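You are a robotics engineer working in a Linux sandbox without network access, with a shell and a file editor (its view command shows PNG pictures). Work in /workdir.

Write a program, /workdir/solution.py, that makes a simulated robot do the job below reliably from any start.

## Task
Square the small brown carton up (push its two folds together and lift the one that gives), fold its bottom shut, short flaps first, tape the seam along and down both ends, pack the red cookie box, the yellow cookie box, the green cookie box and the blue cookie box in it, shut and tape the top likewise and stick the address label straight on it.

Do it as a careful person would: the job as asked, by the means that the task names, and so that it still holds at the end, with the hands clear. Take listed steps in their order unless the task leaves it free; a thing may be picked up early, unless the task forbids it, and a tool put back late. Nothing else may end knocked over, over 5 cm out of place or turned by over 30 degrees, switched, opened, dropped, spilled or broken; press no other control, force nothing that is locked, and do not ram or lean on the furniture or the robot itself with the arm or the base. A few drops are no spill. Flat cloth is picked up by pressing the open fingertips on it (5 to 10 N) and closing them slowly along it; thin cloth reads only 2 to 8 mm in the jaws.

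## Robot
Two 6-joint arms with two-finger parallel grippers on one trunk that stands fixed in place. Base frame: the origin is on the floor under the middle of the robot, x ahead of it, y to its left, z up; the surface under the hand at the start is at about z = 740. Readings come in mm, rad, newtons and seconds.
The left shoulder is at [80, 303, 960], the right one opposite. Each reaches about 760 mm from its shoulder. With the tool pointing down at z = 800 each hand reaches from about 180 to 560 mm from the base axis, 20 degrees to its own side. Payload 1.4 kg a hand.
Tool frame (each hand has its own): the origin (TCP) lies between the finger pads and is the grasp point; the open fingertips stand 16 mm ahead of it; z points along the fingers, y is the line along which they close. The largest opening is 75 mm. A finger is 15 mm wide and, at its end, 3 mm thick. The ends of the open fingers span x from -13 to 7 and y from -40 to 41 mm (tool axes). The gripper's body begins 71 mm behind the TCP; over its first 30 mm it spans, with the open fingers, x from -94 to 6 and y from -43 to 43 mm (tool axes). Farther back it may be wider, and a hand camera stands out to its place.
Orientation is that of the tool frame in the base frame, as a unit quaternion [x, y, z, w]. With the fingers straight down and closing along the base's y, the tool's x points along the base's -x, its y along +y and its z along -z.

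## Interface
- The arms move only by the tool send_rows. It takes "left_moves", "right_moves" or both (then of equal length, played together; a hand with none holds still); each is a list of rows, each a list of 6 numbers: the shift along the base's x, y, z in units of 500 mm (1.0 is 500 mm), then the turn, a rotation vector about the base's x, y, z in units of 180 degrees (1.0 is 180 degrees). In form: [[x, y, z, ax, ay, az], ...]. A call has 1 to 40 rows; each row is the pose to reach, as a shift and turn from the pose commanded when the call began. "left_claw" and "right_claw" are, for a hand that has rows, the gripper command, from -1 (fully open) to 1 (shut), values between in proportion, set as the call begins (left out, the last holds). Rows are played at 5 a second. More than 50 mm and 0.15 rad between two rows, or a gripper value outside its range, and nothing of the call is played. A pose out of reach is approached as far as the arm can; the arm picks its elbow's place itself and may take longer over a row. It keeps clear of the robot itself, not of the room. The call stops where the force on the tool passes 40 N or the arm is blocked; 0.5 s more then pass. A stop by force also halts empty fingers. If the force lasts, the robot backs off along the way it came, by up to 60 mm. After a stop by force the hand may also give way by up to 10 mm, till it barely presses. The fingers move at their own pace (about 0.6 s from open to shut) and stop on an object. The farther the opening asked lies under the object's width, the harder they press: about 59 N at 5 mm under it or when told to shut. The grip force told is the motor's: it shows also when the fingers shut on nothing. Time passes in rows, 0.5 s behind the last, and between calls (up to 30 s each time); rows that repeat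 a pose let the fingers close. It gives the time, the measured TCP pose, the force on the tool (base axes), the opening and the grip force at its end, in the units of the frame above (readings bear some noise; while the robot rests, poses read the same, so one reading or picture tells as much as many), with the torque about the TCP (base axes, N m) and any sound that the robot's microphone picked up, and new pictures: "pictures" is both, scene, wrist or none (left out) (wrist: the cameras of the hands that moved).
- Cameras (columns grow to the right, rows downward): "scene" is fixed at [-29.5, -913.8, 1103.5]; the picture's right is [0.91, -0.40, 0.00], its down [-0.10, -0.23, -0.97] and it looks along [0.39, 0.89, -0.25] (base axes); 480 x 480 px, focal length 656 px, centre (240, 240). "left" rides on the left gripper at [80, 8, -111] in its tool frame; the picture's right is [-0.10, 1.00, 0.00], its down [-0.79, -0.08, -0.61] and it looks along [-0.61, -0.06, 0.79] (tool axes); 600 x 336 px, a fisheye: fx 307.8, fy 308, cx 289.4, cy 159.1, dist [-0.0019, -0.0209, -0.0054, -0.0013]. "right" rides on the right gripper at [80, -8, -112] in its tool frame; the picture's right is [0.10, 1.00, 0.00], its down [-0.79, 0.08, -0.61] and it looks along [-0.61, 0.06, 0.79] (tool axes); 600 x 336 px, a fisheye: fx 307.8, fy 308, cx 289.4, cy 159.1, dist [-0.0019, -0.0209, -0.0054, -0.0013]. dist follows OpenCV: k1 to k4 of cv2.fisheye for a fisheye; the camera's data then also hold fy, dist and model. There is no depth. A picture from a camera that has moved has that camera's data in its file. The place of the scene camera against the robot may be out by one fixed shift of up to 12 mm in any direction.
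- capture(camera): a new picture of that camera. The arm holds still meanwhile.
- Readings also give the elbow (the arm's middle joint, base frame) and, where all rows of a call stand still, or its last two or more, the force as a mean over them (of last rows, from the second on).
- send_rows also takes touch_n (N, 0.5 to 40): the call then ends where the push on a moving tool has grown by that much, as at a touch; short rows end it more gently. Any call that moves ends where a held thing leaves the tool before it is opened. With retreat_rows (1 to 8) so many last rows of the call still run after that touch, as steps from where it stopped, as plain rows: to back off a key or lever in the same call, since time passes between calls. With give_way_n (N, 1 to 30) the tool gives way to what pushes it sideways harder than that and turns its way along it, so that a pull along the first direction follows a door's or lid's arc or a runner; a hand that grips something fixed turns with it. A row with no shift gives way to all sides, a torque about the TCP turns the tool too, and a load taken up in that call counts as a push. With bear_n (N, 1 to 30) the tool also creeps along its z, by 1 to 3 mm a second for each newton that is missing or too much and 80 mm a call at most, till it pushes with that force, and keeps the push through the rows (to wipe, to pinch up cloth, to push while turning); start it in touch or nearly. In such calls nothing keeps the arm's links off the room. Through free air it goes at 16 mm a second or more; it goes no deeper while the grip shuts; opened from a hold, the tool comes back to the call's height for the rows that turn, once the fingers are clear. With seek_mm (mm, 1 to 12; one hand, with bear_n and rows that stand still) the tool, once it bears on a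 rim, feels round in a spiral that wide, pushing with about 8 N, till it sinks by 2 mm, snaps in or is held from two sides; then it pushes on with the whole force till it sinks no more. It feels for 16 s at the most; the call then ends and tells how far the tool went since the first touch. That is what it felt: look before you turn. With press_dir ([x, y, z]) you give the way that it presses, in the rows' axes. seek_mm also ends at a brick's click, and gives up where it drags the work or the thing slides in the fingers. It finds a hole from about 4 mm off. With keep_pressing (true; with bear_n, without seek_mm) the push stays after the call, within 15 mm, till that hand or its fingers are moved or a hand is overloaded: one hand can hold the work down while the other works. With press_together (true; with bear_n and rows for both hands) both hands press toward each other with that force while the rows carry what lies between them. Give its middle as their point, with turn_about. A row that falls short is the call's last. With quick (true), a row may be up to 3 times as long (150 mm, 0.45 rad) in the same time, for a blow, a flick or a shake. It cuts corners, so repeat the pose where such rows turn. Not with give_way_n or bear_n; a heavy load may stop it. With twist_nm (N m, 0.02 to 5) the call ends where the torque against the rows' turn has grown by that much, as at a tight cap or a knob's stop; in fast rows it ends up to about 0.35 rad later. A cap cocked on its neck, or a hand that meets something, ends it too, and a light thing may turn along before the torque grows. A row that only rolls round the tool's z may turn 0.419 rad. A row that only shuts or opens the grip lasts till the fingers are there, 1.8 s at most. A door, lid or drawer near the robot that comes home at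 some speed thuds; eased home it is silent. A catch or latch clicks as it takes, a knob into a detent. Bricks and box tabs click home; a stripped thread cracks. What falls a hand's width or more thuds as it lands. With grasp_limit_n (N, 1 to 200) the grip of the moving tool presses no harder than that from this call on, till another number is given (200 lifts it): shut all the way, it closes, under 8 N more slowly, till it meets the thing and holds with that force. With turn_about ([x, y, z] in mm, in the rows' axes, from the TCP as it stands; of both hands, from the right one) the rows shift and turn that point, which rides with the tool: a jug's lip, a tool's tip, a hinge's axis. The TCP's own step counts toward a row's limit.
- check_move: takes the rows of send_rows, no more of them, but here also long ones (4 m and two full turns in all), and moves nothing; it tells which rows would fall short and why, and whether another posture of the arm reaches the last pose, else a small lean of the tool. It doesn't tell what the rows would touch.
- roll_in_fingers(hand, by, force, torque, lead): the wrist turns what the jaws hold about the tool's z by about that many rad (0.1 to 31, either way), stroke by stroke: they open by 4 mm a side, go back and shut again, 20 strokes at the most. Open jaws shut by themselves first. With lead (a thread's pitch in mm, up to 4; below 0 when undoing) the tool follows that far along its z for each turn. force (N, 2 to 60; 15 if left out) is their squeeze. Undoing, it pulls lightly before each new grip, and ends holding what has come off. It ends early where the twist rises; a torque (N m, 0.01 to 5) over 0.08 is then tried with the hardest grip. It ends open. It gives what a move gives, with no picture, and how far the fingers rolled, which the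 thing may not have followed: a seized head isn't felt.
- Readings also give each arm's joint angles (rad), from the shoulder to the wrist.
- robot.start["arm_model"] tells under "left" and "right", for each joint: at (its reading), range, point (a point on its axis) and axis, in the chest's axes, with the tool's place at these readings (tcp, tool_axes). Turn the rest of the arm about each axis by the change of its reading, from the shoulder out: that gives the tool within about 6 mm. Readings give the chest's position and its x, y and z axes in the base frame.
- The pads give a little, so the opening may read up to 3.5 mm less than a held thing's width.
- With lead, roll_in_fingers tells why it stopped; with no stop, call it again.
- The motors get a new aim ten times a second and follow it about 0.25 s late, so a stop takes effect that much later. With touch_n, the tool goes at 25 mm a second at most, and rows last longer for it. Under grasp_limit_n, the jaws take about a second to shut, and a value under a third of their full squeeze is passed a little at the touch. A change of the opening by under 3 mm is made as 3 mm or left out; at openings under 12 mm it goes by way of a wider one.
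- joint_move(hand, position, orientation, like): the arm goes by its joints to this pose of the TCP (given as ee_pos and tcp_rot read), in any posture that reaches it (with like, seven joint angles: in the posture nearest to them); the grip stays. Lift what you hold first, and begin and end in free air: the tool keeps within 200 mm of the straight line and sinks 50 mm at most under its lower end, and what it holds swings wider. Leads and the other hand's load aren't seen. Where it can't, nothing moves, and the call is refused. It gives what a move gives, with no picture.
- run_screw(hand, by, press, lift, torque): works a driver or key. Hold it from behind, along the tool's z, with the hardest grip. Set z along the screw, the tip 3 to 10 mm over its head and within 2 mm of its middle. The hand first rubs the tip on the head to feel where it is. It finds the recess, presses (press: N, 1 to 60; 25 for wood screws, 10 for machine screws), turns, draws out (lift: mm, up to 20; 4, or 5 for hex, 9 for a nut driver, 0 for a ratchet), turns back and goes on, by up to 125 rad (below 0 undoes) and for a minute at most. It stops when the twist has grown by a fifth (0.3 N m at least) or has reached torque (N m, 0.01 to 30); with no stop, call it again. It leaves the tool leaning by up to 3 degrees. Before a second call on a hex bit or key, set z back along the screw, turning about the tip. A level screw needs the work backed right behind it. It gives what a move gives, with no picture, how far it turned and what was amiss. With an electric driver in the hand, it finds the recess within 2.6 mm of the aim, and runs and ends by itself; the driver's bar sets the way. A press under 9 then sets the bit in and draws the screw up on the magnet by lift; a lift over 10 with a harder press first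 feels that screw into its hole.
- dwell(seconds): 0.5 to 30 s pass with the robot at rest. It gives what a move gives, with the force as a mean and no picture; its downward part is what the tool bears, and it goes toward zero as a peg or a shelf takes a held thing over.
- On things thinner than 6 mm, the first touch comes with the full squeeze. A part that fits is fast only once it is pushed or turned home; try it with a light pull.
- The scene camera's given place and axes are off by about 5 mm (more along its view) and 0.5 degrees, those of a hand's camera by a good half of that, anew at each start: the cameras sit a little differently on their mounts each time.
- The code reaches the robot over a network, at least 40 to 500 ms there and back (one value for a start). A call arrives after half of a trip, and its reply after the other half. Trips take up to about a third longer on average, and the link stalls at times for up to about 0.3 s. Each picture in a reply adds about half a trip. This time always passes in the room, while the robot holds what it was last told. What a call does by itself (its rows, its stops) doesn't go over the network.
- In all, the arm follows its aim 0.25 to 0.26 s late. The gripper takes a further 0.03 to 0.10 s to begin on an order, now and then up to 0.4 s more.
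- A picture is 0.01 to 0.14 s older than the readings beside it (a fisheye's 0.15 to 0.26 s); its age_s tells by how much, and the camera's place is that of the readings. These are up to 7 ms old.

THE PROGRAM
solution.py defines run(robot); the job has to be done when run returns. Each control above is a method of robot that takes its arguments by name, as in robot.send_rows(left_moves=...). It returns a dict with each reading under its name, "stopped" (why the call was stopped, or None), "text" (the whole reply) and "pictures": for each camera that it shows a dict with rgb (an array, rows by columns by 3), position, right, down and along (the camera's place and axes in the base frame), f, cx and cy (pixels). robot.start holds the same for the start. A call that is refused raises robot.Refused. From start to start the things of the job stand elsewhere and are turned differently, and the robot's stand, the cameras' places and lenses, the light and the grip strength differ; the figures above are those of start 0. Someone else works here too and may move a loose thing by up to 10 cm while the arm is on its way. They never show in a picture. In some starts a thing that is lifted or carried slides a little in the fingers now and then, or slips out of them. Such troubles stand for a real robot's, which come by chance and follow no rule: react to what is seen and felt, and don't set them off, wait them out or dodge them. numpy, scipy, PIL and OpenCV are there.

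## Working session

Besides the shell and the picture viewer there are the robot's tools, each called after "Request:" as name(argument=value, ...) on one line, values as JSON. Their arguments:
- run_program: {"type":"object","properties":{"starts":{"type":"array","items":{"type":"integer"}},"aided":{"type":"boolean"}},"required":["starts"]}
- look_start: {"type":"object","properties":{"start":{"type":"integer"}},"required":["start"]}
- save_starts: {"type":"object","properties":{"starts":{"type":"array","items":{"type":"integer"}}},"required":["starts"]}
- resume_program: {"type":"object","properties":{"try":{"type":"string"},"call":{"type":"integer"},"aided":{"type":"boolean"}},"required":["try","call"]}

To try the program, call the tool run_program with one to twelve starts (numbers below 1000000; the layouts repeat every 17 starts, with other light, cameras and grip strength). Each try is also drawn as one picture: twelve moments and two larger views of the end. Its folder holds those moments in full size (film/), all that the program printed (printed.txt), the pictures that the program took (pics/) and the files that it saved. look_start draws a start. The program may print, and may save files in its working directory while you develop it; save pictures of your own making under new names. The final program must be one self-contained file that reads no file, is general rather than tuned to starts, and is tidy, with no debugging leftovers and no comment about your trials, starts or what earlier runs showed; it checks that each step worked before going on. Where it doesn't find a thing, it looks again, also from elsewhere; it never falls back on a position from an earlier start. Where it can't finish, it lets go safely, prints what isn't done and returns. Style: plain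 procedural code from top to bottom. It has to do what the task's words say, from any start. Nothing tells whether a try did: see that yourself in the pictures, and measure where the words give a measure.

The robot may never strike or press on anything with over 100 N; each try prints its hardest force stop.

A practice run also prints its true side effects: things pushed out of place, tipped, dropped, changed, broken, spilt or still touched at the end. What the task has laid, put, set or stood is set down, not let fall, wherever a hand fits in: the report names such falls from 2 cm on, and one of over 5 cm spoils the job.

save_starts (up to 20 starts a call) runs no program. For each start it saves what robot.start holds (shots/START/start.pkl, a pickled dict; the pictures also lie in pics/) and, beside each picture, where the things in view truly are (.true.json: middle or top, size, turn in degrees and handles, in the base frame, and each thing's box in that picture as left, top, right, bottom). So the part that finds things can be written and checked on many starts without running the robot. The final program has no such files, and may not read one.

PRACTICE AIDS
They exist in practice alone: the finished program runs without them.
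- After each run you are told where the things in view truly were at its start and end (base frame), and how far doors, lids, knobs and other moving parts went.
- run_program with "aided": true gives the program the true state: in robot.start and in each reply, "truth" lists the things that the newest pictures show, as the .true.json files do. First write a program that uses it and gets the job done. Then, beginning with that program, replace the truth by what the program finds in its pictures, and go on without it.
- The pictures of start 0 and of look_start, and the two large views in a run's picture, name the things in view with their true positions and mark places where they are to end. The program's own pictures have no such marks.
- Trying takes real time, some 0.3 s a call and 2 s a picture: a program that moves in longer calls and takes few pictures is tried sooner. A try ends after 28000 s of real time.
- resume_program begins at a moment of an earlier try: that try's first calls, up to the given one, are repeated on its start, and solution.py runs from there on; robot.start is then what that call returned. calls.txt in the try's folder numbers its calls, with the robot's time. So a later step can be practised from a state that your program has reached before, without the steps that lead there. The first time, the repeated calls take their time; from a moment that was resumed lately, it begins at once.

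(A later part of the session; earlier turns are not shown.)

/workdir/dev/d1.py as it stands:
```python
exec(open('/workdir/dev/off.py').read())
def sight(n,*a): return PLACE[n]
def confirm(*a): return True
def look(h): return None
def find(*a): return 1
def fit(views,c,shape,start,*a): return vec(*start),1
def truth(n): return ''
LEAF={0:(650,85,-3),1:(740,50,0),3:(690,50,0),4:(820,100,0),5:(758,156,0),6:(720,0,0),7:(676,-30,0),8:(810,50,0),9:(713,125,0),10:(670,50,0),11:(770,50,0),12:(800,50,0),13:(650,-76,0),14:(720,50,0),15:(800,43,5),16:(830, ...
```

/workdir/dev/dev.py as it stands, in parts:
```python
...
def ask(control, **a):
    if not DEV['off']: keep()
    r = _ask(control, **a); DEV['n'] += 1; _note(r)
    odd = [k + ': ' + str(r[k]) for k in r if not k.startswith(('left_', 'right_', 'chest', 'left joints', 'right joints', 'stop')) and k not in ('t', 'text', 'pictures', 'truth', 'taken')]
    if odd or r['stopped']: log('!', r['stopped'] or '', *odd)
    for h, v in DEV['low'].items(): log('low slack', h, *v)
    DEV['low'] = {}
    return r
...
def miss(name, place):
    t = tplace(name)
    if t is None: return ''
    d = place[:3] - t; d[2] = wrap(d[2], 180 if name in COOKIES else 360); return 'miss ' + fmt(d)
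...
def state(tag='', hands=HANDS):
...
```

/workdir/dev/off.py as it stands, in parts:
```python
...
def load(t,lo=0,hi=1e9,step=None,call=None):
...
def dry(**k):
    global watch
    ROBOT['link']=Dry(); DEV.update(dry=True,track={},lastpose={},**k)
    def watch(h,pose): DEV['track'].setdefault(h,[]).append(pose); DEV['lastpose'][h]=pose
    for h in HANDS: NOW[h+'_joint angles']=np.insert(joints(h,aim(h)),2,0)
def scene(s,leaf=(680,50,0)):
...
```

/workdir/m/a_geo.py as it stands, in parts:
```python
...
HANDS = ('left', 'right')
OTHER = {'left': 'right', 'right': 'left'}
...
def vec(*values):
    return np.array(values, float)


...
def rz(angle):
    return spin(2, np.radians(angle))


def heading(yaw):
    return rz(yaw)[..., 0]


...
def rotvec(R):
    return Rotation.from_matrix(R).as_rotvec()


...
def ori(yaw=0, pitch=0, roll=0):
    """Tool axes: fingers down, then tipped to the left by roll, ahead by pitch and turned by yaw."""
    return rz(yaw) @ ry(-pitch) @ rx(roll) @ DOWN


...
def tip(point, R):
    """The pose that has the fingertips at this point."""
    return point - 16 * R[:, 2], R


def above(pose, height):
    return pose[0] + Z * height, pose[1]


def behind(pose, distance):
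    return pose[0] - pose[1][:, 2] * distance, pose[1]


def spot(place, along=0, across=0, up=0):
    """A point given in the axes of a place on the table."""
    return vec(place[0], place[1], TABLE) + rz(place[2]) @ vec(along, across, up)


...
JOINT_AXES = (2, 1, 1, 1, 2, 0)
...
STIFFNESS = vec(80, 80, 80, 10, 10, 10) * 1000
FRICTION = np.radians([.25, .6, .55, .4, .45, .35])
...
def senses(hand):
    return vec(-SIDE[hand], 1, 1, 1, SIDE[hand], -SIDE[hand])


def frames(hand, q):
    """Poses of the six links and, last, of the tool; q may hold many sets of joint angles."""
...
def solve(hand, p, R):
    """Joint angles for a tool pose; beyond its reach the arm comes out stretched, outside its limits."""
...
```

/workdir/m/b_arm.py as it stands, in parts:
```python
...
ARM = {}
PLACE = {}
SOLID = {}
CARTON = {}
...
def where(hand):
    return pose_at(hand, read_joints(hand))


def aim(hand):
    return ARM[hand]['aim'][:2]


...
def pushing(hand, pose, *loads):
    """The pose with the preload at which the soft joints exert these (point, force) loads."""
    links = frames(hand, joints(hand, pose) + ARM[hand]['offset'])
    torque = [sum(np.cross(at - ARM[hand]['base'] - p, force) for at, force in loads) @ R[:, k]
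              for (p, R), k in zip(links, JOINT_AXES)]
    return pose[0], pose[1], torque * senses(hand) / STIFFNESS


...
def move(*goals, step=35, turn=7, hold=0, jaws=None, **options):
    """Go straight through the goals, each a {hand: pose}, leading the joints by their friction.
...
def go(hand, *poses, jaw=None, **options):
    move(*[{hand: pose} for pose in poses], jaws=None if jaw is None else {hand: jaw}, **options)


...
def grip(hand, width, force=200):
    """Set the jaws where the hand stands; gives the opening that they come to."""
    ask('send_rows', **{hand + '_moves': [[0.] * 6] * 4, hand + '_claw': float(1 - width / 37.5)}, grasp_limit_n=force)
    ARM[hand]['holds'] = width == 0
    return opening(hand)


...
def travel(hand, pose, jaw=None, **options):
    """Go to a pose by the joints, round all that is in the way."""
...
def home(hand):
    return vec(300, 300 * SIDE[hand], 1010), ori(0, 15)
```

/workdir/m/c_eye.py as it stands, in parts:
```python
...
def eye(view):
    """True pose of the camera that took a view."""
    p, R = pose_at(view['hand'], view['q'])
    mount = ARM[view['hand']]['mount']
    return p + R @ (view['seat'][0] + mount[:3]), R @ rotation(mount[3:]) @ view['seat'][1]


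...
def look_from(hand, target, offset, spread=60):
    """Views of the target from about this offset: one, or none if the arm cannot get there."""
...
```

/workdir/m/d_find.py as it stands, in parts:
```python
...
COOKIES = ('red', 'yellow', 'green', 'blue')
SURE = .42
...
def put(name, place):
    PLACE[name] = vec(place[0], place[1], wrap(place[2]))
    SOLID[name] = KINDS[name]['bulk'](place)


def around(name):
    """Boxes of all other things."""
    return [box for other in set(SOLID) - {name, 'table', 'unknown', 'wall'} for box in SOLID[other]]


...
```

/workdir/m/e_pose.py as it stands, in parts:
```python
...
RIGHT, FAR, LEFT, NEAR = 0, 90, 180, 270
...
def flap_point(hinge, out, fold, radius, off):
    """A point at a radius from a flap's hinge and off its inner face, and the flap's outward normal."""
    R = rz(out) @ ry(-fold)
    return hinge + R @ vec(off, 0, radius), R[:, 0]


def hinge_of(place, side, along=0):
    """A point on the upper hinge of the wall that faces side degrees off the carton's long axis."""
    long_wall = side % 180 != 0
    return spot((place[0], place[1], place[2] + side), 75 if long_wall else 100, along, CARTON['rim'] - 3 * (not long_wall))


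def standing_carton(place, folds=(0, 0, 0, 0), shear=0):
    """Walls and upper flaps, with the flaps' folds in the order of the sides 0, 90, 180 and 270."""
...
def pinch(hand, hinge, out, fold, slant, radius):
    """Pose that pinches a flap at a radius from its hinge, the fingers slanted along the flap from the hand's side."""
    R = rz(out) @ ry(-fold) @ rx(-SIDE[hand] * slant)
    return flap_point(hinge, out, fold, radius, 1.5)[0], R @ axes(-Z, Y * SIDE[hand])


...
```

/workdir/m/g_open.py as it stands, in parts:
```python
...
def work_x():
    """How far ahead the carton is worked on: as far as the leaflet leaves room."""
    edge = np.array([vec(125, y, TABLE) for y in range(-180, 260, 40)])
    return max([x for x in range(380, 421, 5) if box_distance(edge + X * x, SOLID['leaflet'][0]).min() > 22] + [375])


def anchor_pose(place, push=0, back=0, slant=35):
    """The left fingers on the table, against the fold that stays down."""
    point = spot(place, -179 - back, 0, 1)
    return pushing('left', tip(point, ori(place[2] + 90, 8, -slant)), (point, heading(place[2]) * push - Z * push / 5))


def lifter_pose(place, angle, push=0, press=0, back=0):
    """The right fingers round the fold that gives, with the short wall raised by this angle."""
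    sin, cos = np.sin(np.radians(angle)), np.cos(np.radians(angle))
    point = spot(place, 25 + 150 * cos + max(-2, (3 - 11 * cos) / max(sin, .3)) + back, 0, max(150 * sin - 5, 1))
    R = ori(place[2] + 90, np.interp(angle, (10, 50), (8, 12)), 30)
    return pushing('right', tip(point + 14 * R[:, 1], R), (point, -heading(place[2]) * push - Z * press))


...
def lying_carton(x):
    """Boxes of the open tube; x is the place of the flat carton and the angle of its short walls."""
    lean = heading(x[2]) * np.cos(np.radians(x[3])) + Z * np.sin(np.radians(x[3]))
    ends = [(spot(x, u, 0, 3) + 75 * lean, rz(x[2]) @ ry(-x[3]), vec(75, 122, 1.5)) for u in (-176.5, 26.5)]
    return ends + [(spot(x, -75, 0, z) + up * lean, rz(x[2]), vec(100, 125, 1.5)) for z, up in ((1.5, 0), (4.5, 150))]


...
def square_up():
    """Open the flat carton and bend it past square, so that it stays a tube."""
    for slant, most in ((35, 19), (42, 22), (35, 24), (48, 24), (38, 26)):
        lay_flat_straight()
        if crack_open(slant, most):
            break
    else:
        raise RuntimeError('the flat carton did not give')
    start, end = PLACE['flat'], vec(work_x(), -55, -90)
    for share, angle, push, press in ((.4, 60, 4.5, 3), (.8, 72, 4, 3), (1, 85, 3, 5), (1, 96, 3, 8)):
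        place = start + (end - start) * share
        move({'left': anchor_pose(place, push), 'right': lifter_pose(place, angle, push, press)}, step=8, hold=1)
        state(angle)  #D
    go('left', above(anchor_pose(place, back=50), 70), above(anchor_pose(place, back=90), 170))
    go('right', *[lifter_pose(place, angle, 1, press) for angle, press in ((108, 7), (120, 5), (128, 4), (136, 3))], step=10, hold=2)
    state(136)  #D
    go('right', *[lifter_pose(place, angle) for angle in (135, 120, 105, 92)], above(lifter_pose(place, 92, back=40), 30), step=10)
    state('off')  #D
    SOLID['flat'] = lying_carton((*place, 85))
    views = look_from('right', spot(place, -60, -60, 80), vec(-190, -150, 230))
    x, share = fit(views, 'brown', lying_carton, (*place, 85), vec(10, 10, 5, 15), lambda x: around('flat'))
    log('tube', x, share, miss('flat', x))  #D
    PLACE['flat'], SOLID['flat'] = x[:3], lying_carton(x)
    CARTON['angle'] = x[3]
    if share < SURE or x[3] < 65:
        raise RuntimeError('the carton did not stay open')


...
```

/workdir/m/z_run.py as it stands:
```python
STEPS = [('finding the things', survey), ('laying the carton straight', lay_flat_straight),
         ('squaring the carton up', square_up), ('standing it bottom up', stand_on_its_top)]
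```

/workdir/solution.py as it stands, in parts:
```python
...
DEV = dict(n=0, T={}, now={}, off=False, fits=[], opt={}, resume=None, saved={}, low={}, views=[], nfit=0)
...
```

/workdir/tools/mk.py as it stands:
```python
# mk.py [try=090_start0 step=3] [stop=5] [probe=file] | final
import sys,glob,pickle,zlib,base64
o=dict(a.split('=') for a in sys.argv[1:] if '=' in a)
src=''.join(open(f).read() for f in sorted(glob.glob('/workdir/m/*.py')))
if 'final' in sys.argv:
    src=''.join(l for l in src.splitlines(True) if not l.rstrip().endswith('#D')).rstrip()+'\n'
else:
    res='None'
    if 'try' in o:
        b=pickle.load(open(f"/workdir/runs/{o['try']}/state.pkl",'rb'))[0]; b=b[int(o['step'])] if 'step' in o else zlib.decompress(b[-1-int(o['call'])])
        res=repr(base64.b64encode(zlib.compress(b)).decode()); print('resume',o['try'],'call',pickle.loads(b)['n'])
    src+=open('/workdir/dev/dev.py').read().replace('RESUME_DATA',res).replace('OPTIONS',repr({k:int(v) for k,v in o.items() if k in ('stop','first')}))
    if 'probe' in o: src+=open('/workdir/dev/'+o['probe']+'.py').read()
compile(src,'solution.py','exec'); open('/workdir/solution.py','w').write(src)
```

```bash
cd /workdir && python3 - <<'E'
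p='m/g_open.py'; s=open(p).read()
s=s.replace('''def anchor_pose(place, push=0, back=0, slant=35):
    """The left fingers on the table, against the fold that stays down."""
    point = spot(place, -179 - back, 0, 1)
    return pushing('left', tip(point, ori(place[2] + 90, 8, -slant)), (point, heading(place[2]) * push - Z * push / 5))
''','''def anchor_pose(place, push=0, back=0, slant=35, height=1):
    """The left fingers on or just over the table, against the fold that stays down."""
    point = spot(place, -179 - back, 0, height)
    force = push * (heading(place[2]) - .2 * Z * (height < 2))
    return pushing('left', tip(point, ori(place[2] + 90, 8, -slant)), (point, force))
''')
a=s.index("    start, end = PLACE['flat'], vec(work_x(), -55, -90)")
s=s[:a]+'''    start, end = PLACE['flat'], vec(work_x(), -20, -90)
    for share, height, angle, push, press in ((0, 3, 65, 4, 3), (.1, 6, 80, 3, 3), (1, 7, 85, 2.5, 3), (1, 7, 96, 2.5, 8)):
        place = start + (end - start) * share
        move({'left': anchor_pose(place, push + share, height=height), 'right': lifter_pose(place, angle, push, press)}, step=10, hold=1)
        state(angle)  #D
    go('left', above(anchor_pose(place, back=50), 70), above(anchor_pose(place, back=90), 170))
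    go('right', *[lifter_pose(place, angle, 1, press) for angle, press in ((108, 7), (120, 6), (130, 6), (139, 6))], step=10, hold=14)
    state(139)  #D
    go('right', *[lifter_pose(place, angle) for angle in (135, 120, 105, 92)], above(lifter_pose(place, 88, back=40), 30), step=10)
    state('off')  #D
    SOLID['flat'] = lying_carton((*place, 85))
    views = look_from('right', spot(place, -60, -60, 80), vec(-190, -150, 230))
    x, share = max((fit(views, 'brown', lying_carton, (*spot(place, -slid)[:2], place[2], angle), vec(10, 10, 5, 10), lambda x: around('flat'))
                    for slid in (0, 20, 40) for angle in (84, 72)), key=lambda found: found[1])
    log('tube', x, share, miss('flat', x))  #D
    PLACE['flat'], SOLID['flat'] = x[:3], lying_carton(x)
    CARTON['angle'] = x[3]
    if share < SURE or x[3] < 65:
        raise RuntimeError('the carton did not stay open')


def stand_on_its_top():
    """Take the tube by its upper bottom flap, swing it upright in the air and set it down bottom up."""
    place, angle = PLACE['flat'], np.radians(CARTON['angle'])
    start = spot(place, 150 * np.cos(angle) - 75, -102, 5 + 150 * np.sin(angle))
    CARTON.update(rim=175, place=vec(395, -15, -90), folds=[0, 0, 0, 0])
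    end = hinge_of(CARTON['place'], FAR)

    def pose(lean, share, height):
        point = vec(*(start + (end - start) * share)[:2], start[2] + height)
        return pinch('right', point, (place[2] + 90) * (1 - share), lean, 38, 0)

    travel('right', above(pinch('right', start - heading(place[2] + 90) * 45, place[2] + 90, 57, 38, 0), 12), jaw=70)
    go('right', pose(57, 0, 4), step=15, hold=1)
    go('right', pose(57, .05, 20), pose(57, .3, 85), jaw=13, step=15)
    state('hooked')  #D
    if not .4 < grip('right', 0) < 6:
        raise RuntimeError('the fingers missed the flap')
    state('pinched')  #D
    del SOLID['flat']
    go('right', pose(57, .3, 108), pose(38, .5, 130), pose(20, .8, 122), pose(0, 1, 90), step=20, turn=5, hold=1)
    state('turned')  #D
    go('right', pinch('right', end, 0, 0, 38, 52), step=8, hold=1)
    SOLID['carton'] = standing_carton(CARTON['place'])
    state('down')  #D


'''
open(p,'w').write(s)
open('m/h_flaps.py','w').write('''# ---------------------------------------------------------------- folding the flaps

# Where along its hinge a flap is pinched, at what slant and at what radius.
PINCHES = {LEFT: (0, 30, 52), FAR: (-94, 68, 58)}


def set_carton(place=None, **folds):
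    """Note where the carton stands now and how far the named flaps are folded."""
    if place is not None:
        CARTON['place'] = vec(*place)
    for k, name in enumerate(('right', 'far', 'left', 'near')):
        CARTON['folds'][k] = folds.get(name, CARTON['folds'][k])
    SOLID['carton'] = standing_carton(CARTON['place'], CARTON['folds'])


def felt_place(hand):
    """Where the carton stands, by how far the hand that holds it has given way."""
    (p, R), (aimed_p, aimed_R) = where(hand), aim(hand)
    turn = np.degrees(rotvec(R @ aimed_R.T)[2])
    return vec(*(p + rz(turn) @ (spot(CARTON['place']) - aimed_p))[:2], CARTON['place'][2] + turn)


def holding(hand, side, place, fold=0):
    along, slant, radius = PINCHES[side]
    return pinch(hand, hinge_of(place, side, along), place[2] + side, fold, slant, radius)


def hold_flap(hand, side, width):
    """Pinch an upright flap."""
    pose = holding(hand, side, CARTON['place'])
    travel(hand, above(behind(pose, 25), 35), jaw=width)
    go(hand, pose, step=15, hold=1)
    if not .4 < grip(hand, 0) < 6:
        raise RuntimeError('the fingers missed a flap')
    state('holds')  #D


def leave_flap(hand):
    grip(hand, 14)
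    go(hand, above(behind(aim(hand), 55), 5), step=20)


def fold_flap(hand, side, along, yaw, roll, torque, beyond=()):
    """Push a flap flat with the pad of the outer finger while the other hand holds the carton.

    With angles beyond, the flap is bent on into the carton and let go, so that it stays down.
    """
    holder = OTHER[hand]
    hold = aim(holder)

    def poses(fold, radius, push=0, off=0, width=75):
        place = felt_place(holder)
        point, normal = flap_point(hinge_of(place, side, along), place[2] + side, fold, radius, 3 + off)
        steep = np.interp(fold, (90, 150), (1, .55))
        R = ori(place[2] + yaw, 15 * steep, roll * steep)
        force = -push / radius * normal
        return {hand: pushing(hand, tip(point + np.sign(roll) * width / 2 * R[:, 1], R), (point, force)),
                holder: pushing(holder, hold, (point, force * (-1, -1, 0)), (hold[0], -2.5 * Z))}

    def felt_fold():
        place, (p, R) = felt_place(holder), where(hand)
        arm = (p + R @ vec(0, -37.5 * np.sign(roll), 16) - hinge_of(place, side)) @ rz(place[2] + side)
        log('   r', np.hypot(arm[0], arm[2]), place)  #D
        return np.degrees(np.arctan2(-arm[0], arm[2])) + 3

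    travel(hand, above(poses(0, 45, off=22)[hand], 50), jaw=75)
    move(poses(0, 45, off=12), step=20, hold=1)
    fold = 0
    for _ in range(14):
        move(poses(fold, np.interp(fold, (0, 50, 90), (47, 56, 48)), torque), step=6, hold=1)
        felt = felt_fold()
        state((fold, round(felt), round(torque)))  #D
        if felt > 85:
            break
        torque, fold = np.clip(torque + 4 * (fold - felt), 100, 500), round(np.clip(felt + 20, 20, 90))
    else:
        raise RuntimeError('a flap did not fold')
    if beyond:
        for width in (45, 15):
            move(poses(92, 48, 190, width=width), jaws={hand: width}, step=8, hold=1)
        move(*[poses(fold, 46, 210, width=15) for fold in beyond], step=8, hold=12)
        state('over')  #D
        move(*[poses(fold, 48, width=15) for fold in (125, 105, 85)], step=15)
        go(hand, above(aim(hand), 90))
        state('left it')  #D


def lid_pose(place, along, press, roll=0, width=56, pitch=50, pull=0):
    """The left fingers on the two long flaps; with a roll, the one on the far flap is higher."""
    R = ori(place[2], pitch, roll)
    point = spot(place, along, -28, CARTON['rim'] + 4) + R[:, 1] * width / 2
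    return pushing('left', tip(point, R), (point, heading(place[2]) * pull - press * Z))


def fold_shut():
    """Fold the short flaps and then the long ones, which the left hand keeps down."""
    hold_flap('left', LEFT, 75)
    if ARM['right']['holds']:
        leave_flap('right')
    start, place = CARTON['place'], vec(412, -15, -89)
    go('left', *[holding('left', LEFT, start + (place - start) * s) for s in np.linspace(0, 1, 5)], step=15, turn=4, hold=1)
    set_carton(place)
    state('dragged')  #D
    beyond = (110, 130, 150) if CARTON['rim'] > 150 else (110, 133)
    fold_flap('right', RIGHT, 0, 90, 25, 190, beyond)
    set_carton(right=75)
    hold_flap('right', FAR, 40)
    leave_flap('left')
    fold_flap('left', LEFT, 15, 90, -25, 190, beyond)
    set_carton(left=75)
    place = felt_place('right')
    point = spot(place, 0, -25, CARTON['rim'] - 2)
    press = pushing('left', tip(point, ori(place[2] + 90, 20)), (point, -2 * Z))
    travel('left', above(press, 60), jaw=75)
    go('left', press, step=12, hold=1)
    state('pressed')  #D
    for fold in (25, 58):
        pose = holding('right', FAR, CARTON['place'], fold)
        go('right', pushing('right', pose, (pose[0], -2 * Z)), step=10, hold=1)
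        state(fold)  #D
    set_carton(right=88, left=88, far=58)
    go('left', above(press, 95))
    fold_flap('left', NEAR, -45, 0, 25, 290)
    place = felt_place('right')
    leave_flap('right')
    state('right off')  #D
    for press, roll, width, pitch in ((10, 12, 70, 20), (13, 5, 62, 30), (14, 0, 56, 50)):
        go('left', lid_pose(place, -50, press, roll, width, pitch), jaw=width, step=6, turn=4, hold=1)
        state(roll)  #D
    set_carton(place, right=90, far=90, left=90, near=90)


''')
open('m/z_run.py','w').write('''STEPS = [('finding the things', survey), ('laying the carton straight', lay_flat_straight),
         ('squaring the carton up', square_up), ('standing it bottom up', stand_on_its_top),
         ('folding its bottom shut', fold_shut)]


''')
E
cat > /tmp/a.py <<'E'
exec(open('/workdir/dev/d1.py').read())
scene(0,LEAF[0])
for c in COOKIES: del SOLID[c]
put('flat',(395,80,-90))
dry(mute=('table',),sthr=10,thr=12)
lay_flat_straight=lambda:0
_log=log
log=lambda *a: 0 if a[0] in ('   r','tube','low slack') else _log(*a)
square_up(); stand_on_its_top(); DEV['mute']=('carton',); fold_shut()
print('TOP'); travel('left',home('left')); travel('right',home('right')); CARTON.update(rim=103,folds=[0]*4); set_carton((390,80,-118)); fold_shut()
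E
N=70 tools/o
```

```text
   crack_open:86 l J5:52 flat=1 | r J3:61 flat=-2
   crack_open:88 l J5:52 flat=1 | r J3:62 flat=-3
   crack_open:88 l J5:52 flat=1 | r J5:63 flat=-1
   crack_open:88 l J5:52 flat=1 | r J5:63 flat=-1
   crack_open:88 l J5:52 flat=1 | r J5:63 flat=3
   crack_open:88 l J5:52 flat=1
   crack_open:88 l J5:52 flat=1
   crack_open:88 l J5:52 flat=1
   square_up:109 l J5:52 flat=1
   square_up:109 l J5:52 flat=-7
   square_up:109 l J5:52 flat=-7
   square_up:109 l J5:54 flat=-7
   stand_on_its_top:138 r J2:26 trunk=-1
   stand_on_its_top:139 r J3:28 trunk=3
   stand_on_its_top:140 r J3:30 flat=-1
   hold_flap:31 l J4:28 arm=-7
   hold_flap:32 l J4:32 arm=-25
   leave_flap:40 r J4:11 arm=2
   fold_flap:66 r J4:12 arm=11
   fold_shut:119 r J5:22 arm=7
   fold_shut:119 r J5:25 arm=8
   fold_shut:122 l J4:1 arm=11
   fold_flap:66 l J4:2 
TOP
   fold_shut:119 r J5:22 arm=7
   fold_shut:119 r J5:25 arm=8
   fold_shut:122 l J4:22 arm=11
```

```bash
cd /workdir && python3 - <<'E'
p='m/g_open.py'; s=open(p).read()
s=s.replace("above(pinch('right', start - heading(place[2] + 90) * 45, place[2] + 90, 57, 38, 0), 12)","behind(pose(57, 0, 4), 55)")
s=s.replace("150 * np.cos(angle) - 75, -102","150 * np.cos(angle) - 45, -102").replace("end = hinge_of(CARTON['place'], FAR)","end = hinge_of(CARTON['place'], FAR, -30)")
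open(p,'w').write(s)
p='m/h_flaps.py'; s=open(p).read()
s=s.replace("LEFT: (0, 30, 52)","LEFT: (20, 35, 54)")
s=s.replace("def fold_flap(hand, side, along, yaw, roll,","def fold_flap(hand, side, along, yaw, pitch, roll,").replace("15 * steep","pitch * steep")
s=s.replace("RIGHT, 0, 90, 25","RIGHT, 0, 90, 15, 25").replace("LEFT, 15, 90, -25","LEFT, 15, 90, 15, -25").replace("NEAR, -45, 0, 25","NEAR, -45, 0, 24, 25")
s=s.replace("ori(place[2] + 90, 20)","ori(place[2] + 90, 28)").replace("above(press, 95)","above(press, 85)").replace("(10, 12, 70, 20), (13, 5, 62, 30)","(10, 12, 70, 26), (13, 5, 62, 34)")
open(p,'w').write(s)
E
sed -i "s/dry(mute=('table',)/dry(mute=('table','flat')/" /tmp/a.py; tools/o
```

```text
   fold_shut:119 r J5:22 arm=11
   fold_shut:122 l J4:17 arm=11
TOP
   fold_shut:119 r J5:22 arm=11
   fold_shut:122 l J4:34 arm=11
```

```bash
cd /workdir; python3 tools/mk.py
```

```text
(no output)
```

Request:
run_program(starts=[0,4,9], aided=true)

```text
start 0: the program ran to its end; ended at 316 s after 167 calls; force stops 0; side effects: post carton back bottom is still touched; post carton front bottom is still touched; picture: runs/098_start0/film.png
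truly, at the start (base frame, mm): small brown carton middle [350.0, 84.0, 741.0], turned -99.0 degrees; red cookie box middle [305.0, 311.0, 759.0], turned -77.0 degrees; small brown carton inside top [306.0, 91.0, 818.0], turned -99.0 degrees; yellow cookie box middle [413.0, 425.0, 759.0], turned -144.0 degrees; green cookie box middle [437.0, 292.0, 759.0], turned -54.0 degrees; blue cookie box middle [534.0, 454.0, 759.0], turned 179.0 degrees; address label middle [371.0, -434.0, 815.0], turned -90.0 degrees; small brown carton back bottom flap middle [239.0, -50.0, 750.0], turned to 0.0 degrees (shut 90.0, open 0.0); small brown carton back wall middle [326.0, -64.0, 750.0], turned to 178.0 degrees (shut 90.0, open 0.0); small brown carton right wall middle [322.0, -89.0, 744.0], turned to 2.0 degrees (shut 90.0, open 0.0); small brown carton front bottom flap middle [263.0, 98.0, 741.0], turned to 0.0 degrees (shut 90.0, open 0.0); small brown carton left bottom flap middle [271.0, 122.0, 748.0], turned to 0.0 degrees (shut 90.0, open 0.0); small brown carton left wall middle [354.0, 108.0, 748.0], turned to 2.0 degrees (shut 90.0, open 0.0); small brown carton back top flap middle [413.0, -78.0, 750.0], turned to 0.0 degrees (shut 90.0, open 0.0); small brown carton right top flap middle [405.0, -103.0, 744.0], turned to -0.0 degrees (shut 90.0, open 0.0); small brown carton front top flap middle [437.0, 70.0, 741.0], turned to 0.0 degrees (shut 90.0, open 0.0)
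truly, at the end (base frame, mm): small brown carton middle [340.0, -8.0, 865.0], turned -92.0 degrees; red cookie box middle [305.0, 311.0, 759.0], turned -77.0 degrees; small brown carton inside top [416.0, -11.0, 910.0], turned -92.0 degrees; yellow cookie box middle [413.0, 425.0, 759.0], turned -144.0 degrees; green cookie box middle [340.0, 487.0, 759.0], turned 20.0 degrees; blue cookie box middle [534.0, 454.0, 759.0], turned 179.0 degrees; address label middle [371.0, -434.0, 815.0], turned -90.0 degrees; small brown carton left bottom flap middle [418.0, 51.0, 912.0], turned to 90.0 degrees (shut 90.0, open 0.0); small brown carton front bottom flap middle [378.0, -9.0, 915.0], turned to 90.3 degrees (shut 90.0, open 0.0); small brown carton back bottom flap middle [454.0, -17.0, 915.0], turned to 90.3 degrees (shut 90.0, open 0.0); small brown carton left wall middle [420.0, 89.0, 865.0], turned to 88.3 degrees (shut 90.0, open 0.0); small brown carton right bottom flap middle [414.0, -77.0, 912.0], turned to 90.0 degrees (shut 90.0, open 0.0); small brown carton right wall middle [412.0, -115.0, 865.0], turned to 88.3 degrees (shut 90.0, open 0.0); small brown carton back wall middle [492.0, -18.0, 865.0], turned to 91.7 degrees (shut 90.0, open 0.0); small brown carton left top flap middle [420.0, 89.0, 781.0], turned to 0.0 degrees (shut 90.0, open 0.0); small brown carton front top flap middle [339.0, -8.0, 778.0], turned to -0.8 degrees (shut 90.0, open 0.0)
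truly, parts that move: small brown carton back bottom flap turns from 90 (shut) to 0 (open) degrees: 0 at the start, -8 to 90.3 on the way, 90.3 at the end; small brown carton back wall turns from 90 (shut) to 0 (open) degrees: 178 at the start, 45 to 178 on the way, 91.7 at the end; small brown carton right wall turns from 90 (shut) to 0 (open) degrees: 2 at the start, 2 to 135 on the way, 88.3 at the end; small brown carton front bottom flap turns from 90 (shut) to 0 (open) degrees: 0 at the start, -1.2 to 90.3 on the way, 90.3 at the end; small brown carton left bottom flap turns from 90 (shut) to 0 (open) degrees: 0 at the start, -0.1 to 151.6 on the way, 90 at the end; small brown carton left wall turns from 90 (shut) to 0 (open) degrees: 2 at the start, 2 to 135 on the way, 88.3 at the end; small brown carton back top flap turns from 90 (shut) to 0 (open) degrees: 0 at the start, 0 to 1.8 on the way, 1.8 at the end; small brown carton right top flap turns from 90 (shut) to 0 (open) degrees: -0 at the start, -0 to -0 on the way, -0 at the end
OK to 5 # 167

start 4: the program ran to its end; ended at 318 s after 148 calls; force stops 0; side effects: post carton left bottom is still touched; post carton back bottom is still touched; picture: runs/098_start4/film.png
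truly, at the start (base frame, mm): small brown carton middle [456.0, 30.0, 741.0], turned -101.0 degrees; red cookie box middle [437.0, 376.0, 759.0], turned -102.0 degrees; small brown carton inside top [412.0, 39.0, 818.0], turned -101.0 degrees; yellow cookie box middle [543.0, 223.0, 759.0], turned 1.0 degrees; green cookie box middle [688.0, 219.0, 759.0], turned 95.0 degrees; blue cookie box middle [632.0, -95.0, 759.0], turned -161.0 degrees; address label middle [447.0, -472.0, 815.0], turned -91.0 degrees; small brown carton left bottom flap middle [378.0, 71.0, 748.0], turned to 0.0 degrees (shut 90.0, open 0.0); label feeder middle [473.0, -472.0, 777.0], turned -91.0 degrees; small brown carton front bottom flap middle [370.0, 47.0, 741.0], turned to 0.0 degrees (shut 90.0, open 0.0); small brown carton left wall middle [461.0, 55.0, 748.0], turned to 2.0 degrees (shut 90.0, open 0.0); red tape gun middle [425.0, -311.0, 769.0], turned 6.0 degrees; small brown carton left top flap middle [544.0, 38.0, 748.0], turned to 0.0 degrees (shut 90.0, open 0.0); small brown carton front top flap middle [542.0, 13.0, 741.0], turned to 0.0 degrees (shut 90.0, open 0.0); small brown carton back bottom flap middle [340.0, -100.0, 750.0], turned to 0.0 degrees (shut 90.0, open 0.0); small brown carton right bottom flap middle [339.0, -125.0, 744.0], turned to -0.0 degrees (shut 90.0, open 0.0)
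truly, at the end (base frame, mm): small brown carton middle [349.0, 2.0, 865.0], turned -93.0 degrees; red cookie box middle [437.0, 376.0, 759.0], turned -102.0 degrees; small brown carton inside top [426.0, -3.0, 908.0], turned -93.0 degrees; yellow cookie box middle [370.0, 469.0, 759.0], turned 97.0 degrees; green cookie box middle [688.0, 219.0, 759.0], turned 95.0 degrees; blue cookie box middle [494.0, 487.0, 759.0], turned 162.0 degrees; address label middle [447.0, -472.0, 815.0], turned -91.0 degrees; small brown carton back bottom flap middle [496.0, -26.0, 950.0], turned to 6.2 degrees (shut 90.0, open 0.0); small brown carton left bottom flap middle [431.0, 87.0, 948.0], turned to 2.8 degrees (shut 90.0, open 0.0); small brown carton right bottom flap middle [419.0, -114.0, 948.0], turned to 0.0 degrees (shut 90.0, open 0.0); small brown carton front bottom flap middle [350.0, 2.0, 952.0], turned to 0.2 degrees (shut 90.0, open 0.0); small brown carton back wall middle [499.0, -26.0, 863.0], turned to 97.4 degrees (shut 90.0, open 0.0); small brown carton left wall middle [430.0, 89.0, 864.0], turned to 82.6 degrees (shut 90.0, open 0.0); small brown carton right wall middle [418.0, -114.0, 864.0], turned to 82.6 degrees (shut 90.0, open 0.0); small brown carton back top flap middle [487.0, -25.0, 776.0], turned to 16.4 degrees (shut 90.0, open 0.0); small brown carton right top flap middle [417.0, -114.0, 779.0], turned to -1.4 degrees (shut 90.0, open 0.0)
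truly, parts that move: small brown carton left bottom flap turns from 90 (shut) to 0 (open) degrees: 0 at the start, -7.4 to 2.8 on the way, 2.8 at the end; small brown carton front bottom flap turns from 90 (shut) to 0 (open) degrees: 0 at the start, 0 to 0.2 on the way, 0.2 at the end; small brown carton left wall turns from 90 (shut) to 0 (open) degrees: 2 at the start, 2 to 135 on the way, 82.6 at the end; small brown carton left top flap turns from 90 (shut) to 0 (open) degrees: 0 at the start, 0 to 0 on the way, 0 at the end; small brown carton front top flap turns from 90 (shut) to 0 (open) degrees: 0 at the start, 0 to 0 on the way, 0 at the end; small brown carton back bottom flap turns from 90 (shut) to 0 (open) degrees: 0 at the start, -8 to 6.2 on the way, 6.2 at the end; small brown carton right bottom flap turns from 90 (shut) to 0 (open) degrees: -0 at the start, -0 to -0 on the way, 0 at the end; small brown carton right wall turns from 90 (shut) to 0 (open) degrees: 2 at the start, 2 to 87.5 on the way, 82.6 at the end
FAIL 4 # 148 the fingers missed a flap

start 9: the program ran to its end; ended at 395 s after 178 calls; force stops 0; side effects: post carton back bottom is still touched; post carton front bottom is still touched; picture: runs/098_start9/film.png
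truly, at the start (base frame, mm): small brown carton middle [252.0, 149.0, 741.0], turned -69.0 degrees; red cookie box middle [446.0, 135.0, 759.0], turned -79.0 degrees; small brown carton inside top [210.0, 133.0, 818.0], turned -69.0 degrees; yellow cookie box middle [372.0, 458.0, 759.0], turned 85.0 degrees; green cookie box middle [231.0, 376.0, 759.0], turned 103.0 degrees; blue cookie box middle [443.0, 349.0, 759.0], turned -116.0 degrees; address label middle [517.0, -407.0, 815.0], turned -87.0 degrees; small brown carton back wall middle [305.0, 8.0, 750.0], turned to 178.0 degrees (shut 90.0, open 0.0); small brown carton back bottom flap middle [222.0, -22.0, 750.0], turned to 0.0 degrees (shut 90.0, open 0.0); small brown carton back top flap middle [387.0, 39.0, 750.0], turned to 0.0 degrees (shut 90.0, open 0.0); small brown carton front bottom flap middle [170.0, 118.0, 741.0], turned to 0.0 degrees (shut 90.0, open 0.0); small brown carton left wall middle [243.0, 172.0, 748.0], turned to 2.0 degrees (shut 90.0, open 0.0); small brown carton left bottom flap middle [164.0, 143.0, 748.0], turned to 0.0 degrees (shut 90.0, open 0.0); small brown carton left top flap middle [322.0, 202.0, 748.0], turned to 0.0 degrees (shut 90.0, open 0.0); small brown carton front top flap middle [334.0, 180.0, 741.0], turned to 0.0 degrees (shut 90.0, open 0.0); red tape gun middle [422.0, -230.0, 769.0], turned 8.0 degrees
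truly, at the end (base frame, mm): small brown carton middle [339.0, -1.0, 865.0], turned -91.0 degrees; red cookie box middle [541.0, 394.0, 759.0], turned -79.0 degrees; small brown carton inside top [415.0, -3.0, 910.0], turned -91.0 degrees; yellow cookie box middle [372.0, 458.0, 759.0], turned 85.0 degrees; green cookie box middle [231.0, 376.0, 759.0], turned 103.0 degrees; blue cookie box middle [458.0, 462.0, 759.0], turned -51.0 degrees; address label middle [517.0, -407.0, 815.0], turned -87.0 degrees; small brown carton left bottom flap middle [415.0, 58.0, 912.0], turned to 90.0 degrees (shut 90.0, open 0.0); small brown carton front bottom flap middle [377.0, -2.0, 915.0], turned to 90.3 degrees (shut 90.0, open 0.0); small brown carton back bottom flap middle [454.0, -10.0, 915.0], turned to 90.3 degrees (shut 90.0, open 0.0); small brown carton left wall middle [417.0, 96.0, 865.0], turned to 87.4 degrees (shut 90.0, open 0.0); small brown carton right bottom flap middle [416.0, -70.0, 912.0], turned to 90.0 degrees (shut 90.0, open 0.0); small brown carton right wall middle [413.0, -108.0, 865.0], turned to 87.4 degrees (shut 90.0, open 0.0); small brown carton back wall middle [492.0, -11.0, 865.0], turned to 92.6 degrees (shut 90.0, open 0.0); small brown carton left top flap middle [417.0, 95.0, 781.0], turned to 0.6 degrees (shut 90.0, open 0.0); small brown carton front top flap middle [339.0, -1.0, 778.0], turned to 0.3 degrees (shut 90.0, open 0.0)
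truly, parts that move: small brown carton back wall turns from 90 (shut) to 0 (open) degrees: 178 at the start, 45 to 178 on the way, 92.6 at the end; small brown carton back bottom flap turns from 90 (shut) to 0 (open) degrees: 0 at the start, -8.5 to 90.3 on the way, 90.3 at the end; small brown carton back top flap turns from 90 (shut) to 0 (open) degrees: 0 at the start, 0 to 2.7 on the way, 2.7 at the end; small brown carton front bottom flap turns from 90 (shut) to 0 (open) degrees: 0 at the start, -1.3 to 90.3 on the way, 90.3 at the end; small brown carton left wall turns from 90 (shut) to 0 (open) degrees: 2 at the start, 2 to 135 on the way, 87.4 at the end; small brown carton left bottom flap turns from 90 (shut) to 0 (open) degrees: 0 at the start, 0 to 148.9 on the way, 90 at the end; small brown carton left top flap turns from 90 (shut) to 0 (open) degrees: 0 at the start, 0 to 0.6 on the way, 0.6 at the end; small brown carton front top flap turns from 90 (shut) to 0 (open) degrees: 0 at the start, -1.5 to 1.2 on the way, 0.3 at the end
OK to 5 # 178
```

```bash
cd /workdir; sed -n '/ 139 /,$p' runs/098_start0/log.txt | grep -v "   r \|^#[0-9]* r " | cut -c1-125; echo; sed -n '/ 139 /,$p' runs/098_start4/log.txt | cut -c1-135;  echo; sed -n '/ 139 /,/dragged/p' runs/098_start9/log.txt | cut -c1-135
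```

```text
#102 139 l d[-1 1 -2] F[0 0 -1] w0 r d[-2 -2 4] F[-1 -2 7] w28 mid [390 110 796] y-90 th135
#103 off l d[-1 1 -2] F[0 -1 -1] w0 r d[-2 -1 -3] F[0 0 -1] w28 mid [390 52 818] y-90 th86
#105 tube [390. -16.4 -90. 85. ] 0.68 miss [0. 1.6 0. ]
#105 == 3 standing it bottom up t 204 cpu 22
#108 ! stopped in row 4 (right hand): the held thing left the tool; the commanded pose is now the measured one
#109 hooked l d[-1 0 -2] F[-1 0 0] w0 r d[-2 0 -4] F[-1 0 -2] w14 mid [414 42 856] y-92 t22 th80
#110 pinched l d[-1 0 -2] F[0 0 1] w0 r d[0 0 1] F[0 -1 -1] w2 mid [411 42 856] y-91 t24 th80 Bb-8
#111 turned l d[-1 0 -2] F[0 -1 0] w0 r d[1 0 1] F[-4 -2 -2] w2 mid [399 10 867] y-90 t90 th76
#112 down l d[-1 0 -2] F[0 0 0] w0 r d[3 3 15] F[2 0 5] w2 mid [401 12 866] y-89 t90 th78
#112 == 4 folding its bottom shut t 221 cpu 22
#115 holds l d[-4 6 -11] F[0 1 2] w2 r d[4 2 15] F[2 0 5] w2 mid [401 -7 865] y-89 t90 th91
#117 low slack right -0.52 [19. 44. 38. 89. 54. -66.]
#118 dragged l d[-6 1 -10] F[-1 1 -1] w2 r d[5 3 1] F[0 0 0] w14 mid [412 -15 866] y-90 t90 th91
#119 low slack right 0.76 [18. 42. 39. 87. 55. -61.]
#121 (0, 16, 190) l d[-6 -6 -10] F[-1 4 0] w2 r d[0 6 3] F[-2 -5 -1] w75 mid [417 -20 868] y-88 t90 th90 Rb11
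#122 (36, 18, 126) l d[-5 0 -11] F[0 2 3] w2 r d[3 -10 -1] F[-2 -5 2] w75 mid [418 -14 866] y-88 t90 th90 Rb15
#123 (38, 34, 198) l d[-6 -2 -12] F[-1 3 4] w2 r d[2 -7 -4] F[-2 -6 1] w75 mid [418 -14 866] y-88 t90 th89 Rb30
#124 (54, 51, 213) l d[-6 -2 -11] F[0 1 2] w2 r d[1 -8 -4] F[1 -4 4] w75 mid [416 -15 866] y-89 t90 th90 Rb48
#125 (71, 70, 226) l d[-4 0 -11] F[0 0 4] w2 r d[-1 -5 -3] F[0 -1 5] w75 mid [416 -15 865] y-89 t90 th90 Rb70
#126 (90, 98, 229) l d[-4 1 -11] F[-2 0 2] w2 r d[-2 -5 -7] F[0 1 4] w75 mid [416 -15 865] y-89 t90 th90 Rb99
#129 over l d[-5 4 -12] F[1 -4 4] w2 r d[-1 -3 -2] F[-3 3 1] w14 mid [418 -14 865] y-89 t90 th90 Rb150
#131 left it l d[-5 -1 -11] F[-2 0 2] w2 r d[1 -1 -3] F[-1 -1 -1] w15 mid [418 -16 865] y-88 t90 th90 Rb86
#134 holds l d[-5 -1 -11] F[0 1 1] w2 r d[2 0 -3] F[3 0 0] w2 mid [415 -16 866] y-90 t90 th92 Rb86
#139 (0, 15, 190) l d[-6 -8 -7] F[-3 4 -2] w75 r d[-1 2 -2] F[-1 -2 3] w2 mid [410 -16 866] y-89 t90 th92 Lb8 Rb86
#140 (35, 23, 132) l d[-3 12 -9] F[-2 6 3] w75 r d[-1 0 -4] F[-1 -2 2] w2 mid [410 -18 865] y-88 t90 th92 Lb15 Rb86
#141 (43, 40, 180) l d[-3 10 -11] F[-1 6 3] w75 r d[-1 0 -4] F[-2 -1 3] w2 mid [410 -18 865] y-88 t90 th92 Lb34 Rb86
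#142 (60, 65, 191) l d[-2 8 -11] F[1 3 5] w75 r d[-1 0 -4] F[-2 0 2] w2 mid [410 -18 865] y-88 t90 th92 Lb62 Rb86
#143 (85, 98, 170) l d[-2 7 -11] F[-1 4 4] w75 r d[0 -1 -3] F[2 -1 7] w2 mid [410 -18 865] y-88 t90 th92 Lb99 Rb86
#146 over l d[-7 8 -10] F[-2 -2 2] w14 r d[1 -3 -5] F[1 4 5] w2 mid [411 -10 865] y-89 t90 th87 Lb152 Rb86
#148 left it l d[-5 0 -9] F[-2 2 -1] w14 r d[0 0 -3] F[-2 0 2] w2 mid [411 -10 865] y-89 t90 th87 Lb87 Rb86
#150 pressed l d[-7 0 -3] F[1 0 9] w75 r d[0 0 -3] F[-3 1 1] w2 mid [410 -10 865] y-89 t90 th87 Lb94 Rb95
#151 25 l d[-7 0 -3] F[0 -2 7] w75 r d[1 0 -3] F[3 0 2] w2 mid [410 -10 866] y-90 t90 th87 Bb24 Lb94 Rb95
#152 58 l d[-6 0 -3] F[2 0 7] w75 r d[1 -1 -3] F[1 1 2] w2 mid [410 -12 865] y-90 t90 th87 Bb57 Lb94 Rb95
#156 (0, 16, 290) l d[2 1 -8] F[-8 2 -1] w75 r d[-5 1 -6] F[7 0 3] w2 mid [405 -10 866] y-89 t90 th88 Bb58 Fb12 Lb87 Rb89
#157 (36, 13, 225) l d[-12 1 -11] F[-6 0 2] w75 r d[1 -2 -5] F[2 1 3] w2 mid [412 -12 865] y-91 t90 th88 Bb58 Fb12 Lb86 Rb89
#158 (33, 23, 317) l d[-15 1 -13] F[-8 2 3] w75 r d[0 -1 -6] F[7 0 2] w2 mid [414 -12 865] y-91 t90 th88 Bb58 Fb16 Lb87 Rb89
#159 (43, 32, 359) l d[-15 1 -11] F[-7 1 5] w75 r d[1 -2 -6] F[6 1 2] w2 mid [415 -12 865] y-92 t90 th88 Bb58 Fb26 Lb87 Rb89
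#160 (52, 53, 402) l d[-12 1 -14] F[-7 0 5] w75 r d[2 -1 -5] F[5 0 3] w2 mid [415 -12 865] y-92 t90 th89 Bb58 Fb49 Lb88 Rb88
#161 (73, 81, 400) l d[-11 0 -12] F[-4 -1 8] w75 r d[3 -2 -5] F[0 0 2] w2 mid [416 -12 865] y-92 t90 th89 Bb58 Fb82 Lb89 Rb89
#162 (90, 90, 366) l d[-9 -1 -1] F[-4 1 12] w75 r d[5 -4 -5] F[2 2 0] w2 mid [416 -12 865] y-92 t90 th89 Bb58 Fb90 Lb90 Rb90
#164 right off l d[-9 -1 -1] F[-2 1 12] w75 r d[0 0 -1] F[0 1 0] w14 mid [417 -14 865] y-92 t90 th89 Bb58 Fb90 Lb90 Rb90
#165 12 l d[-5 -4 -2] F[-3 0 11] w70 r d[0 0 -1] F[0 0 -1] w14 mid [421 -14 865] y-92 t90 th88 Bb74 Fb90 Ft-5 Lb90 Rb90
#166 5 l d[-5 -2 -3] F[-2 0 16] w62 r d[0 0 -1] F[0 1 -1] w14 mid [418 -14 865] y-93 t90 th88 Bb86 Fb90 Ft-3 Lb90 Rb90
#167 0 l d[-2 -2 -1] F[0 0 16] w56 r d[0 0 -1] F[-1 1 -1] w14 mid [416 -13 865] y-92 t90 th88 Bb90 Fb90 Lb90 Rb90

#135 139 l d[0 0 -1] F[-1 0 -1] w0 r d[-2 -2 6] F[-2 -3 6] w28 th135
#136 off l d[0 0 -1] F[0 0 -1] w0 r d[-1 0 -4] F[0 0 -2] w28 th88
#138 tube [421. -14.2 -88. 87.3] 0.95 miss [0.4 2.8 -0. ]
#138 == 3 standing it bottom up t 290 cpu 23
#141 ! stopped in row 4 (right hand): the held thing left the tool; the commanded pose is now the measured one
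#142 hooked l d[0 -1 -1] F[0 1 -1] w0 r d[-2 -1 -4] F[-1 1 -2] w11 mid [432 42 856] y-89 t22 th81 Bb-3
#143 pinched l d[0 -1 -1] F[0 -1 0] w0 r d[-1 0 1] F[0 1 -2] w2 mid [429 42 856] y-89 t24 th80 Bb-8
#144 turned l d[0 -1 -1] F[0 0 0] w0 r d[1 0 0] F[-4 -1 -2] w2 mid [398 4 868] y-90 t89 th74
#145 down l d[0 -1 -1] F[0 -1 -1] w0 r d[3 0 14] F[2 1 5] w2 mid [400 4 866] y-90 t90 th75
#145 == 4 folding its bottom shut t 310 cpu 23
#148 FAIL the fingers missed a flap ['fold_shut', 'hold_flap']

#113 139 l d[-2 1 -1] F[0 0 -1] w0 r d[-4 -1 4] F[-2 -3 7] w28 th135
#114 off l d[-2 1 -1] F[-1 -1 -2] w0 r d[-3 0 -4] F[0 0 -1] w28 th88
#116 tube [415.6 -16.4 -88.8 86.7] 0.88 miss [-2.7 0.6 0.2]
#116 == 3 standing it bottom up t 261 cpu 21
#119 hooked l d[-2 1 -1] F[0 0 -1] w0 r d[-1 -1 -4] F[1 -1 -2] w14 mid [430 42 857] y-90 t23 th83
#120 pinched l d[-2 1 -1] F[-1 -1 -1] w0 r d[0 0 -1] F[0 0 0] w2 mid [427 42 856] y-89 t24 th83 Bb-8
#121 turned l d[-2 1 -1] F[0 0 -1] w0 r d[0 -2 0] F[-2 -1 -2] w2 mid [395 2 868] y-91 t89 th79
#122 down l d[-2 1 -1] F[0 0 -1] w0 r d[4 0 12] F[3 2 5] w2 mid [399 4 866] y-91 t90 th80
#122 == 4 folding its bottom shut t 280 cpu 21
#125 holds l d[-2 4 -5] F[0 1 3] w2 r d[4 0 12] F[2 1 5] w2 mid [398 -11 865] y-91 t90 th91
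#128 dragged l d[-2 1 -3] F[-2 0 -1] w2 r d[0 1 2] F[-3 0 -2] w14 mid [412 -16 866] y-90 t90 th91
```

```bash
cd /workdir && cat > /tmp/a.py <<'E'
exec(open('/workdir/dev/off.py').read())
np.set_printoptions(precision=2)
for t in ('098_start0','098_start4','098_start9','097_start5','097_start7','097_start10'):
  saved,raw,st=pickle.load(open(f'/workdir/runs/{t}/state.pkl','rb'))
  for hand in HANDS:
    A=[];E=[];D=[]
    for n,h,p,now,T in raw:
        if h!=hand: continue
        s=pickle.loads(zlib.decompress(saved[-n]))['ARM'][h]
        qs=solve(h,*s['sent'][:2]); q=np.delete(now[h+'_joint angles'],2)
        L=frames(h,q)
        def tq(at,upto=6): return np.array([np.cross(at-p,-Z)@R[:,k]*(i<upto) for i,((p,R),k) in enumerate(zip(L,JOINT_AXES))])*senses(h)/STIFFNESS
        A.append(np.c_[tq(L[-1][0]+L[-1][1]@vec(-40,0,-100)),tq(L[3][0],3)]); E.append(q-qs); D.append(s['drift'])
    A,E,D=np.degrees(A),np.degrees(E),np.array(D)
    e0=E+np.degrees(FRICTION)*D
    M=np.concatenate([A,-D[:,:,None]*np.eye(6)],2).reshape(-1,8); x=np.linalg.lstsq(M,E.ravel(),rcond=None)[0]
    print(t[4:],hand[0],'rms',np.sqrt((e0**2).mean(0)),'mean',e0.mean(0)[1:4],'fit',x,'res',(E-(M@x).reshape(-1,6)).std(0))
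E
tools/o; python3 - <<'E'
import re
print([l for l in open('/workdir/runs/098_start4/calls.txt')][-2:])
E
```

```text
start0 l rms [0.12 0.22 0.27 0.25 0.24 0.36] mean [-0.04  0.13 -0.06] fit [ 0.71 -0.58  0.34  0.73  0.68  0.28  0.44  0.19] res [0.09 0.17 0.22 0.19 0.21 0.27]
start0 r rms [0.13 0.25 0.34 0.44 0.27 0.43] mean [ 0.09 -0.08 -0.01] fit [ 0.58 -0.54  0.25  0.54  0.52  0.11  0.37  0.19] res [0.13 0.22 0.33 0.38 0.25 0.38]
start4 l rms [0.19 0.45 0.73 0.43 0.38 0.23] mean [-0.07  0.28 -0.15] fit [0.14 0.07 0.24 0.66 0.76 0.38 0.34 0.25] res [0.18 0.44 0.65 0.4  0.34 0.2 ]
start4 r rms [0.19 0.36 0.48 0.4  0.4  0.28] mean [ 0.03  0.18 -0.09] fit [0.04 0.44 0.24 0.78 0.48 0.21 0.28 0.31] res [0.19 0.34 0.43 0.35 0.35 0.26]
start9 l rms [0.15 0.33 0.39 0.3  0.29 0.22] mean [-0.07  0.14  0.06] fit [ 0.68 -0.55  0.22  0.7   0.66  0.37  0.27  0.34] res [0.15 0.3  0.35 0.27 0.22 0.21]
start9 r rms [0.13 0.27 0.41 0.29 0.29 0.42] mean [ 0.08 -0.05  0.11] fit [ 0.52 -0.4   0.24  0.69  0.72  0.26  0.31  0.3 ] res [0.12 0.24 0.37 0.25 0.23 0.31]
start5 l rms [0.15 0.36 0.34 0.82 0.27 0.25] mean [ 0.07 -0.01 -0.15] fit [ 0.37 -0.19  0.17  0.61  0.54  0.73  0.45  0.27] res [0.13 0.36 0.34 0.73 0.22 0.22]
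start5 r rms [0.18 0.19 0.26 0.27 0.36 0.19] mean [-0.03  0.14 -0.07] fit [0.16 0.05 0.29 0.67 0.61 0.52 0.32 0.43] res [0.17 0.18 0.21 0.24 0.32 0.17]
start7 l rms [0.13 0.27 0.35 0.16 0.23 0.2 ] mean [-0.05  0.03  0.  ] fit [ 0.53 -0.5   0.26  0.62  0.44  0.41  0.37  0.31] res [0.12 0.26 0.33 0.13 0.21 0.19]
start7 r rms [0.09 0.21 0.31 0.21 0.38 0.27] mean [ 0.02  0.04 -0.01] fit [ 0.13 -0.03  0.19  0.59  0.47  0.35  0.25  0.24] res [0.07 0.21 0.3  0.21 0.29 0.22]
start10 l rms [0.11 0.36 0.53 0.37 0.37 0.23] mean [-0.06  0.2  -0.06] fit [0.03 0.29 0.25 0.69 0.55 0.39 0.22 0.33] res [0.11 0.35 0.49 0.36 0.3  0.23]
start10 r rms [0.22 0.35 0.57 0.47 0.43 0.29] mean [-0.04 -0.04  0.06] fit [ 0.46 -0.66  0.21  0.61  0.54  0.22  0.31  0.38] res [0.2  0.34 0.57 0.46 0.38 0.24]
['147 315.4 s send_rows\n', '148 317.4 s send_rows\n']
```

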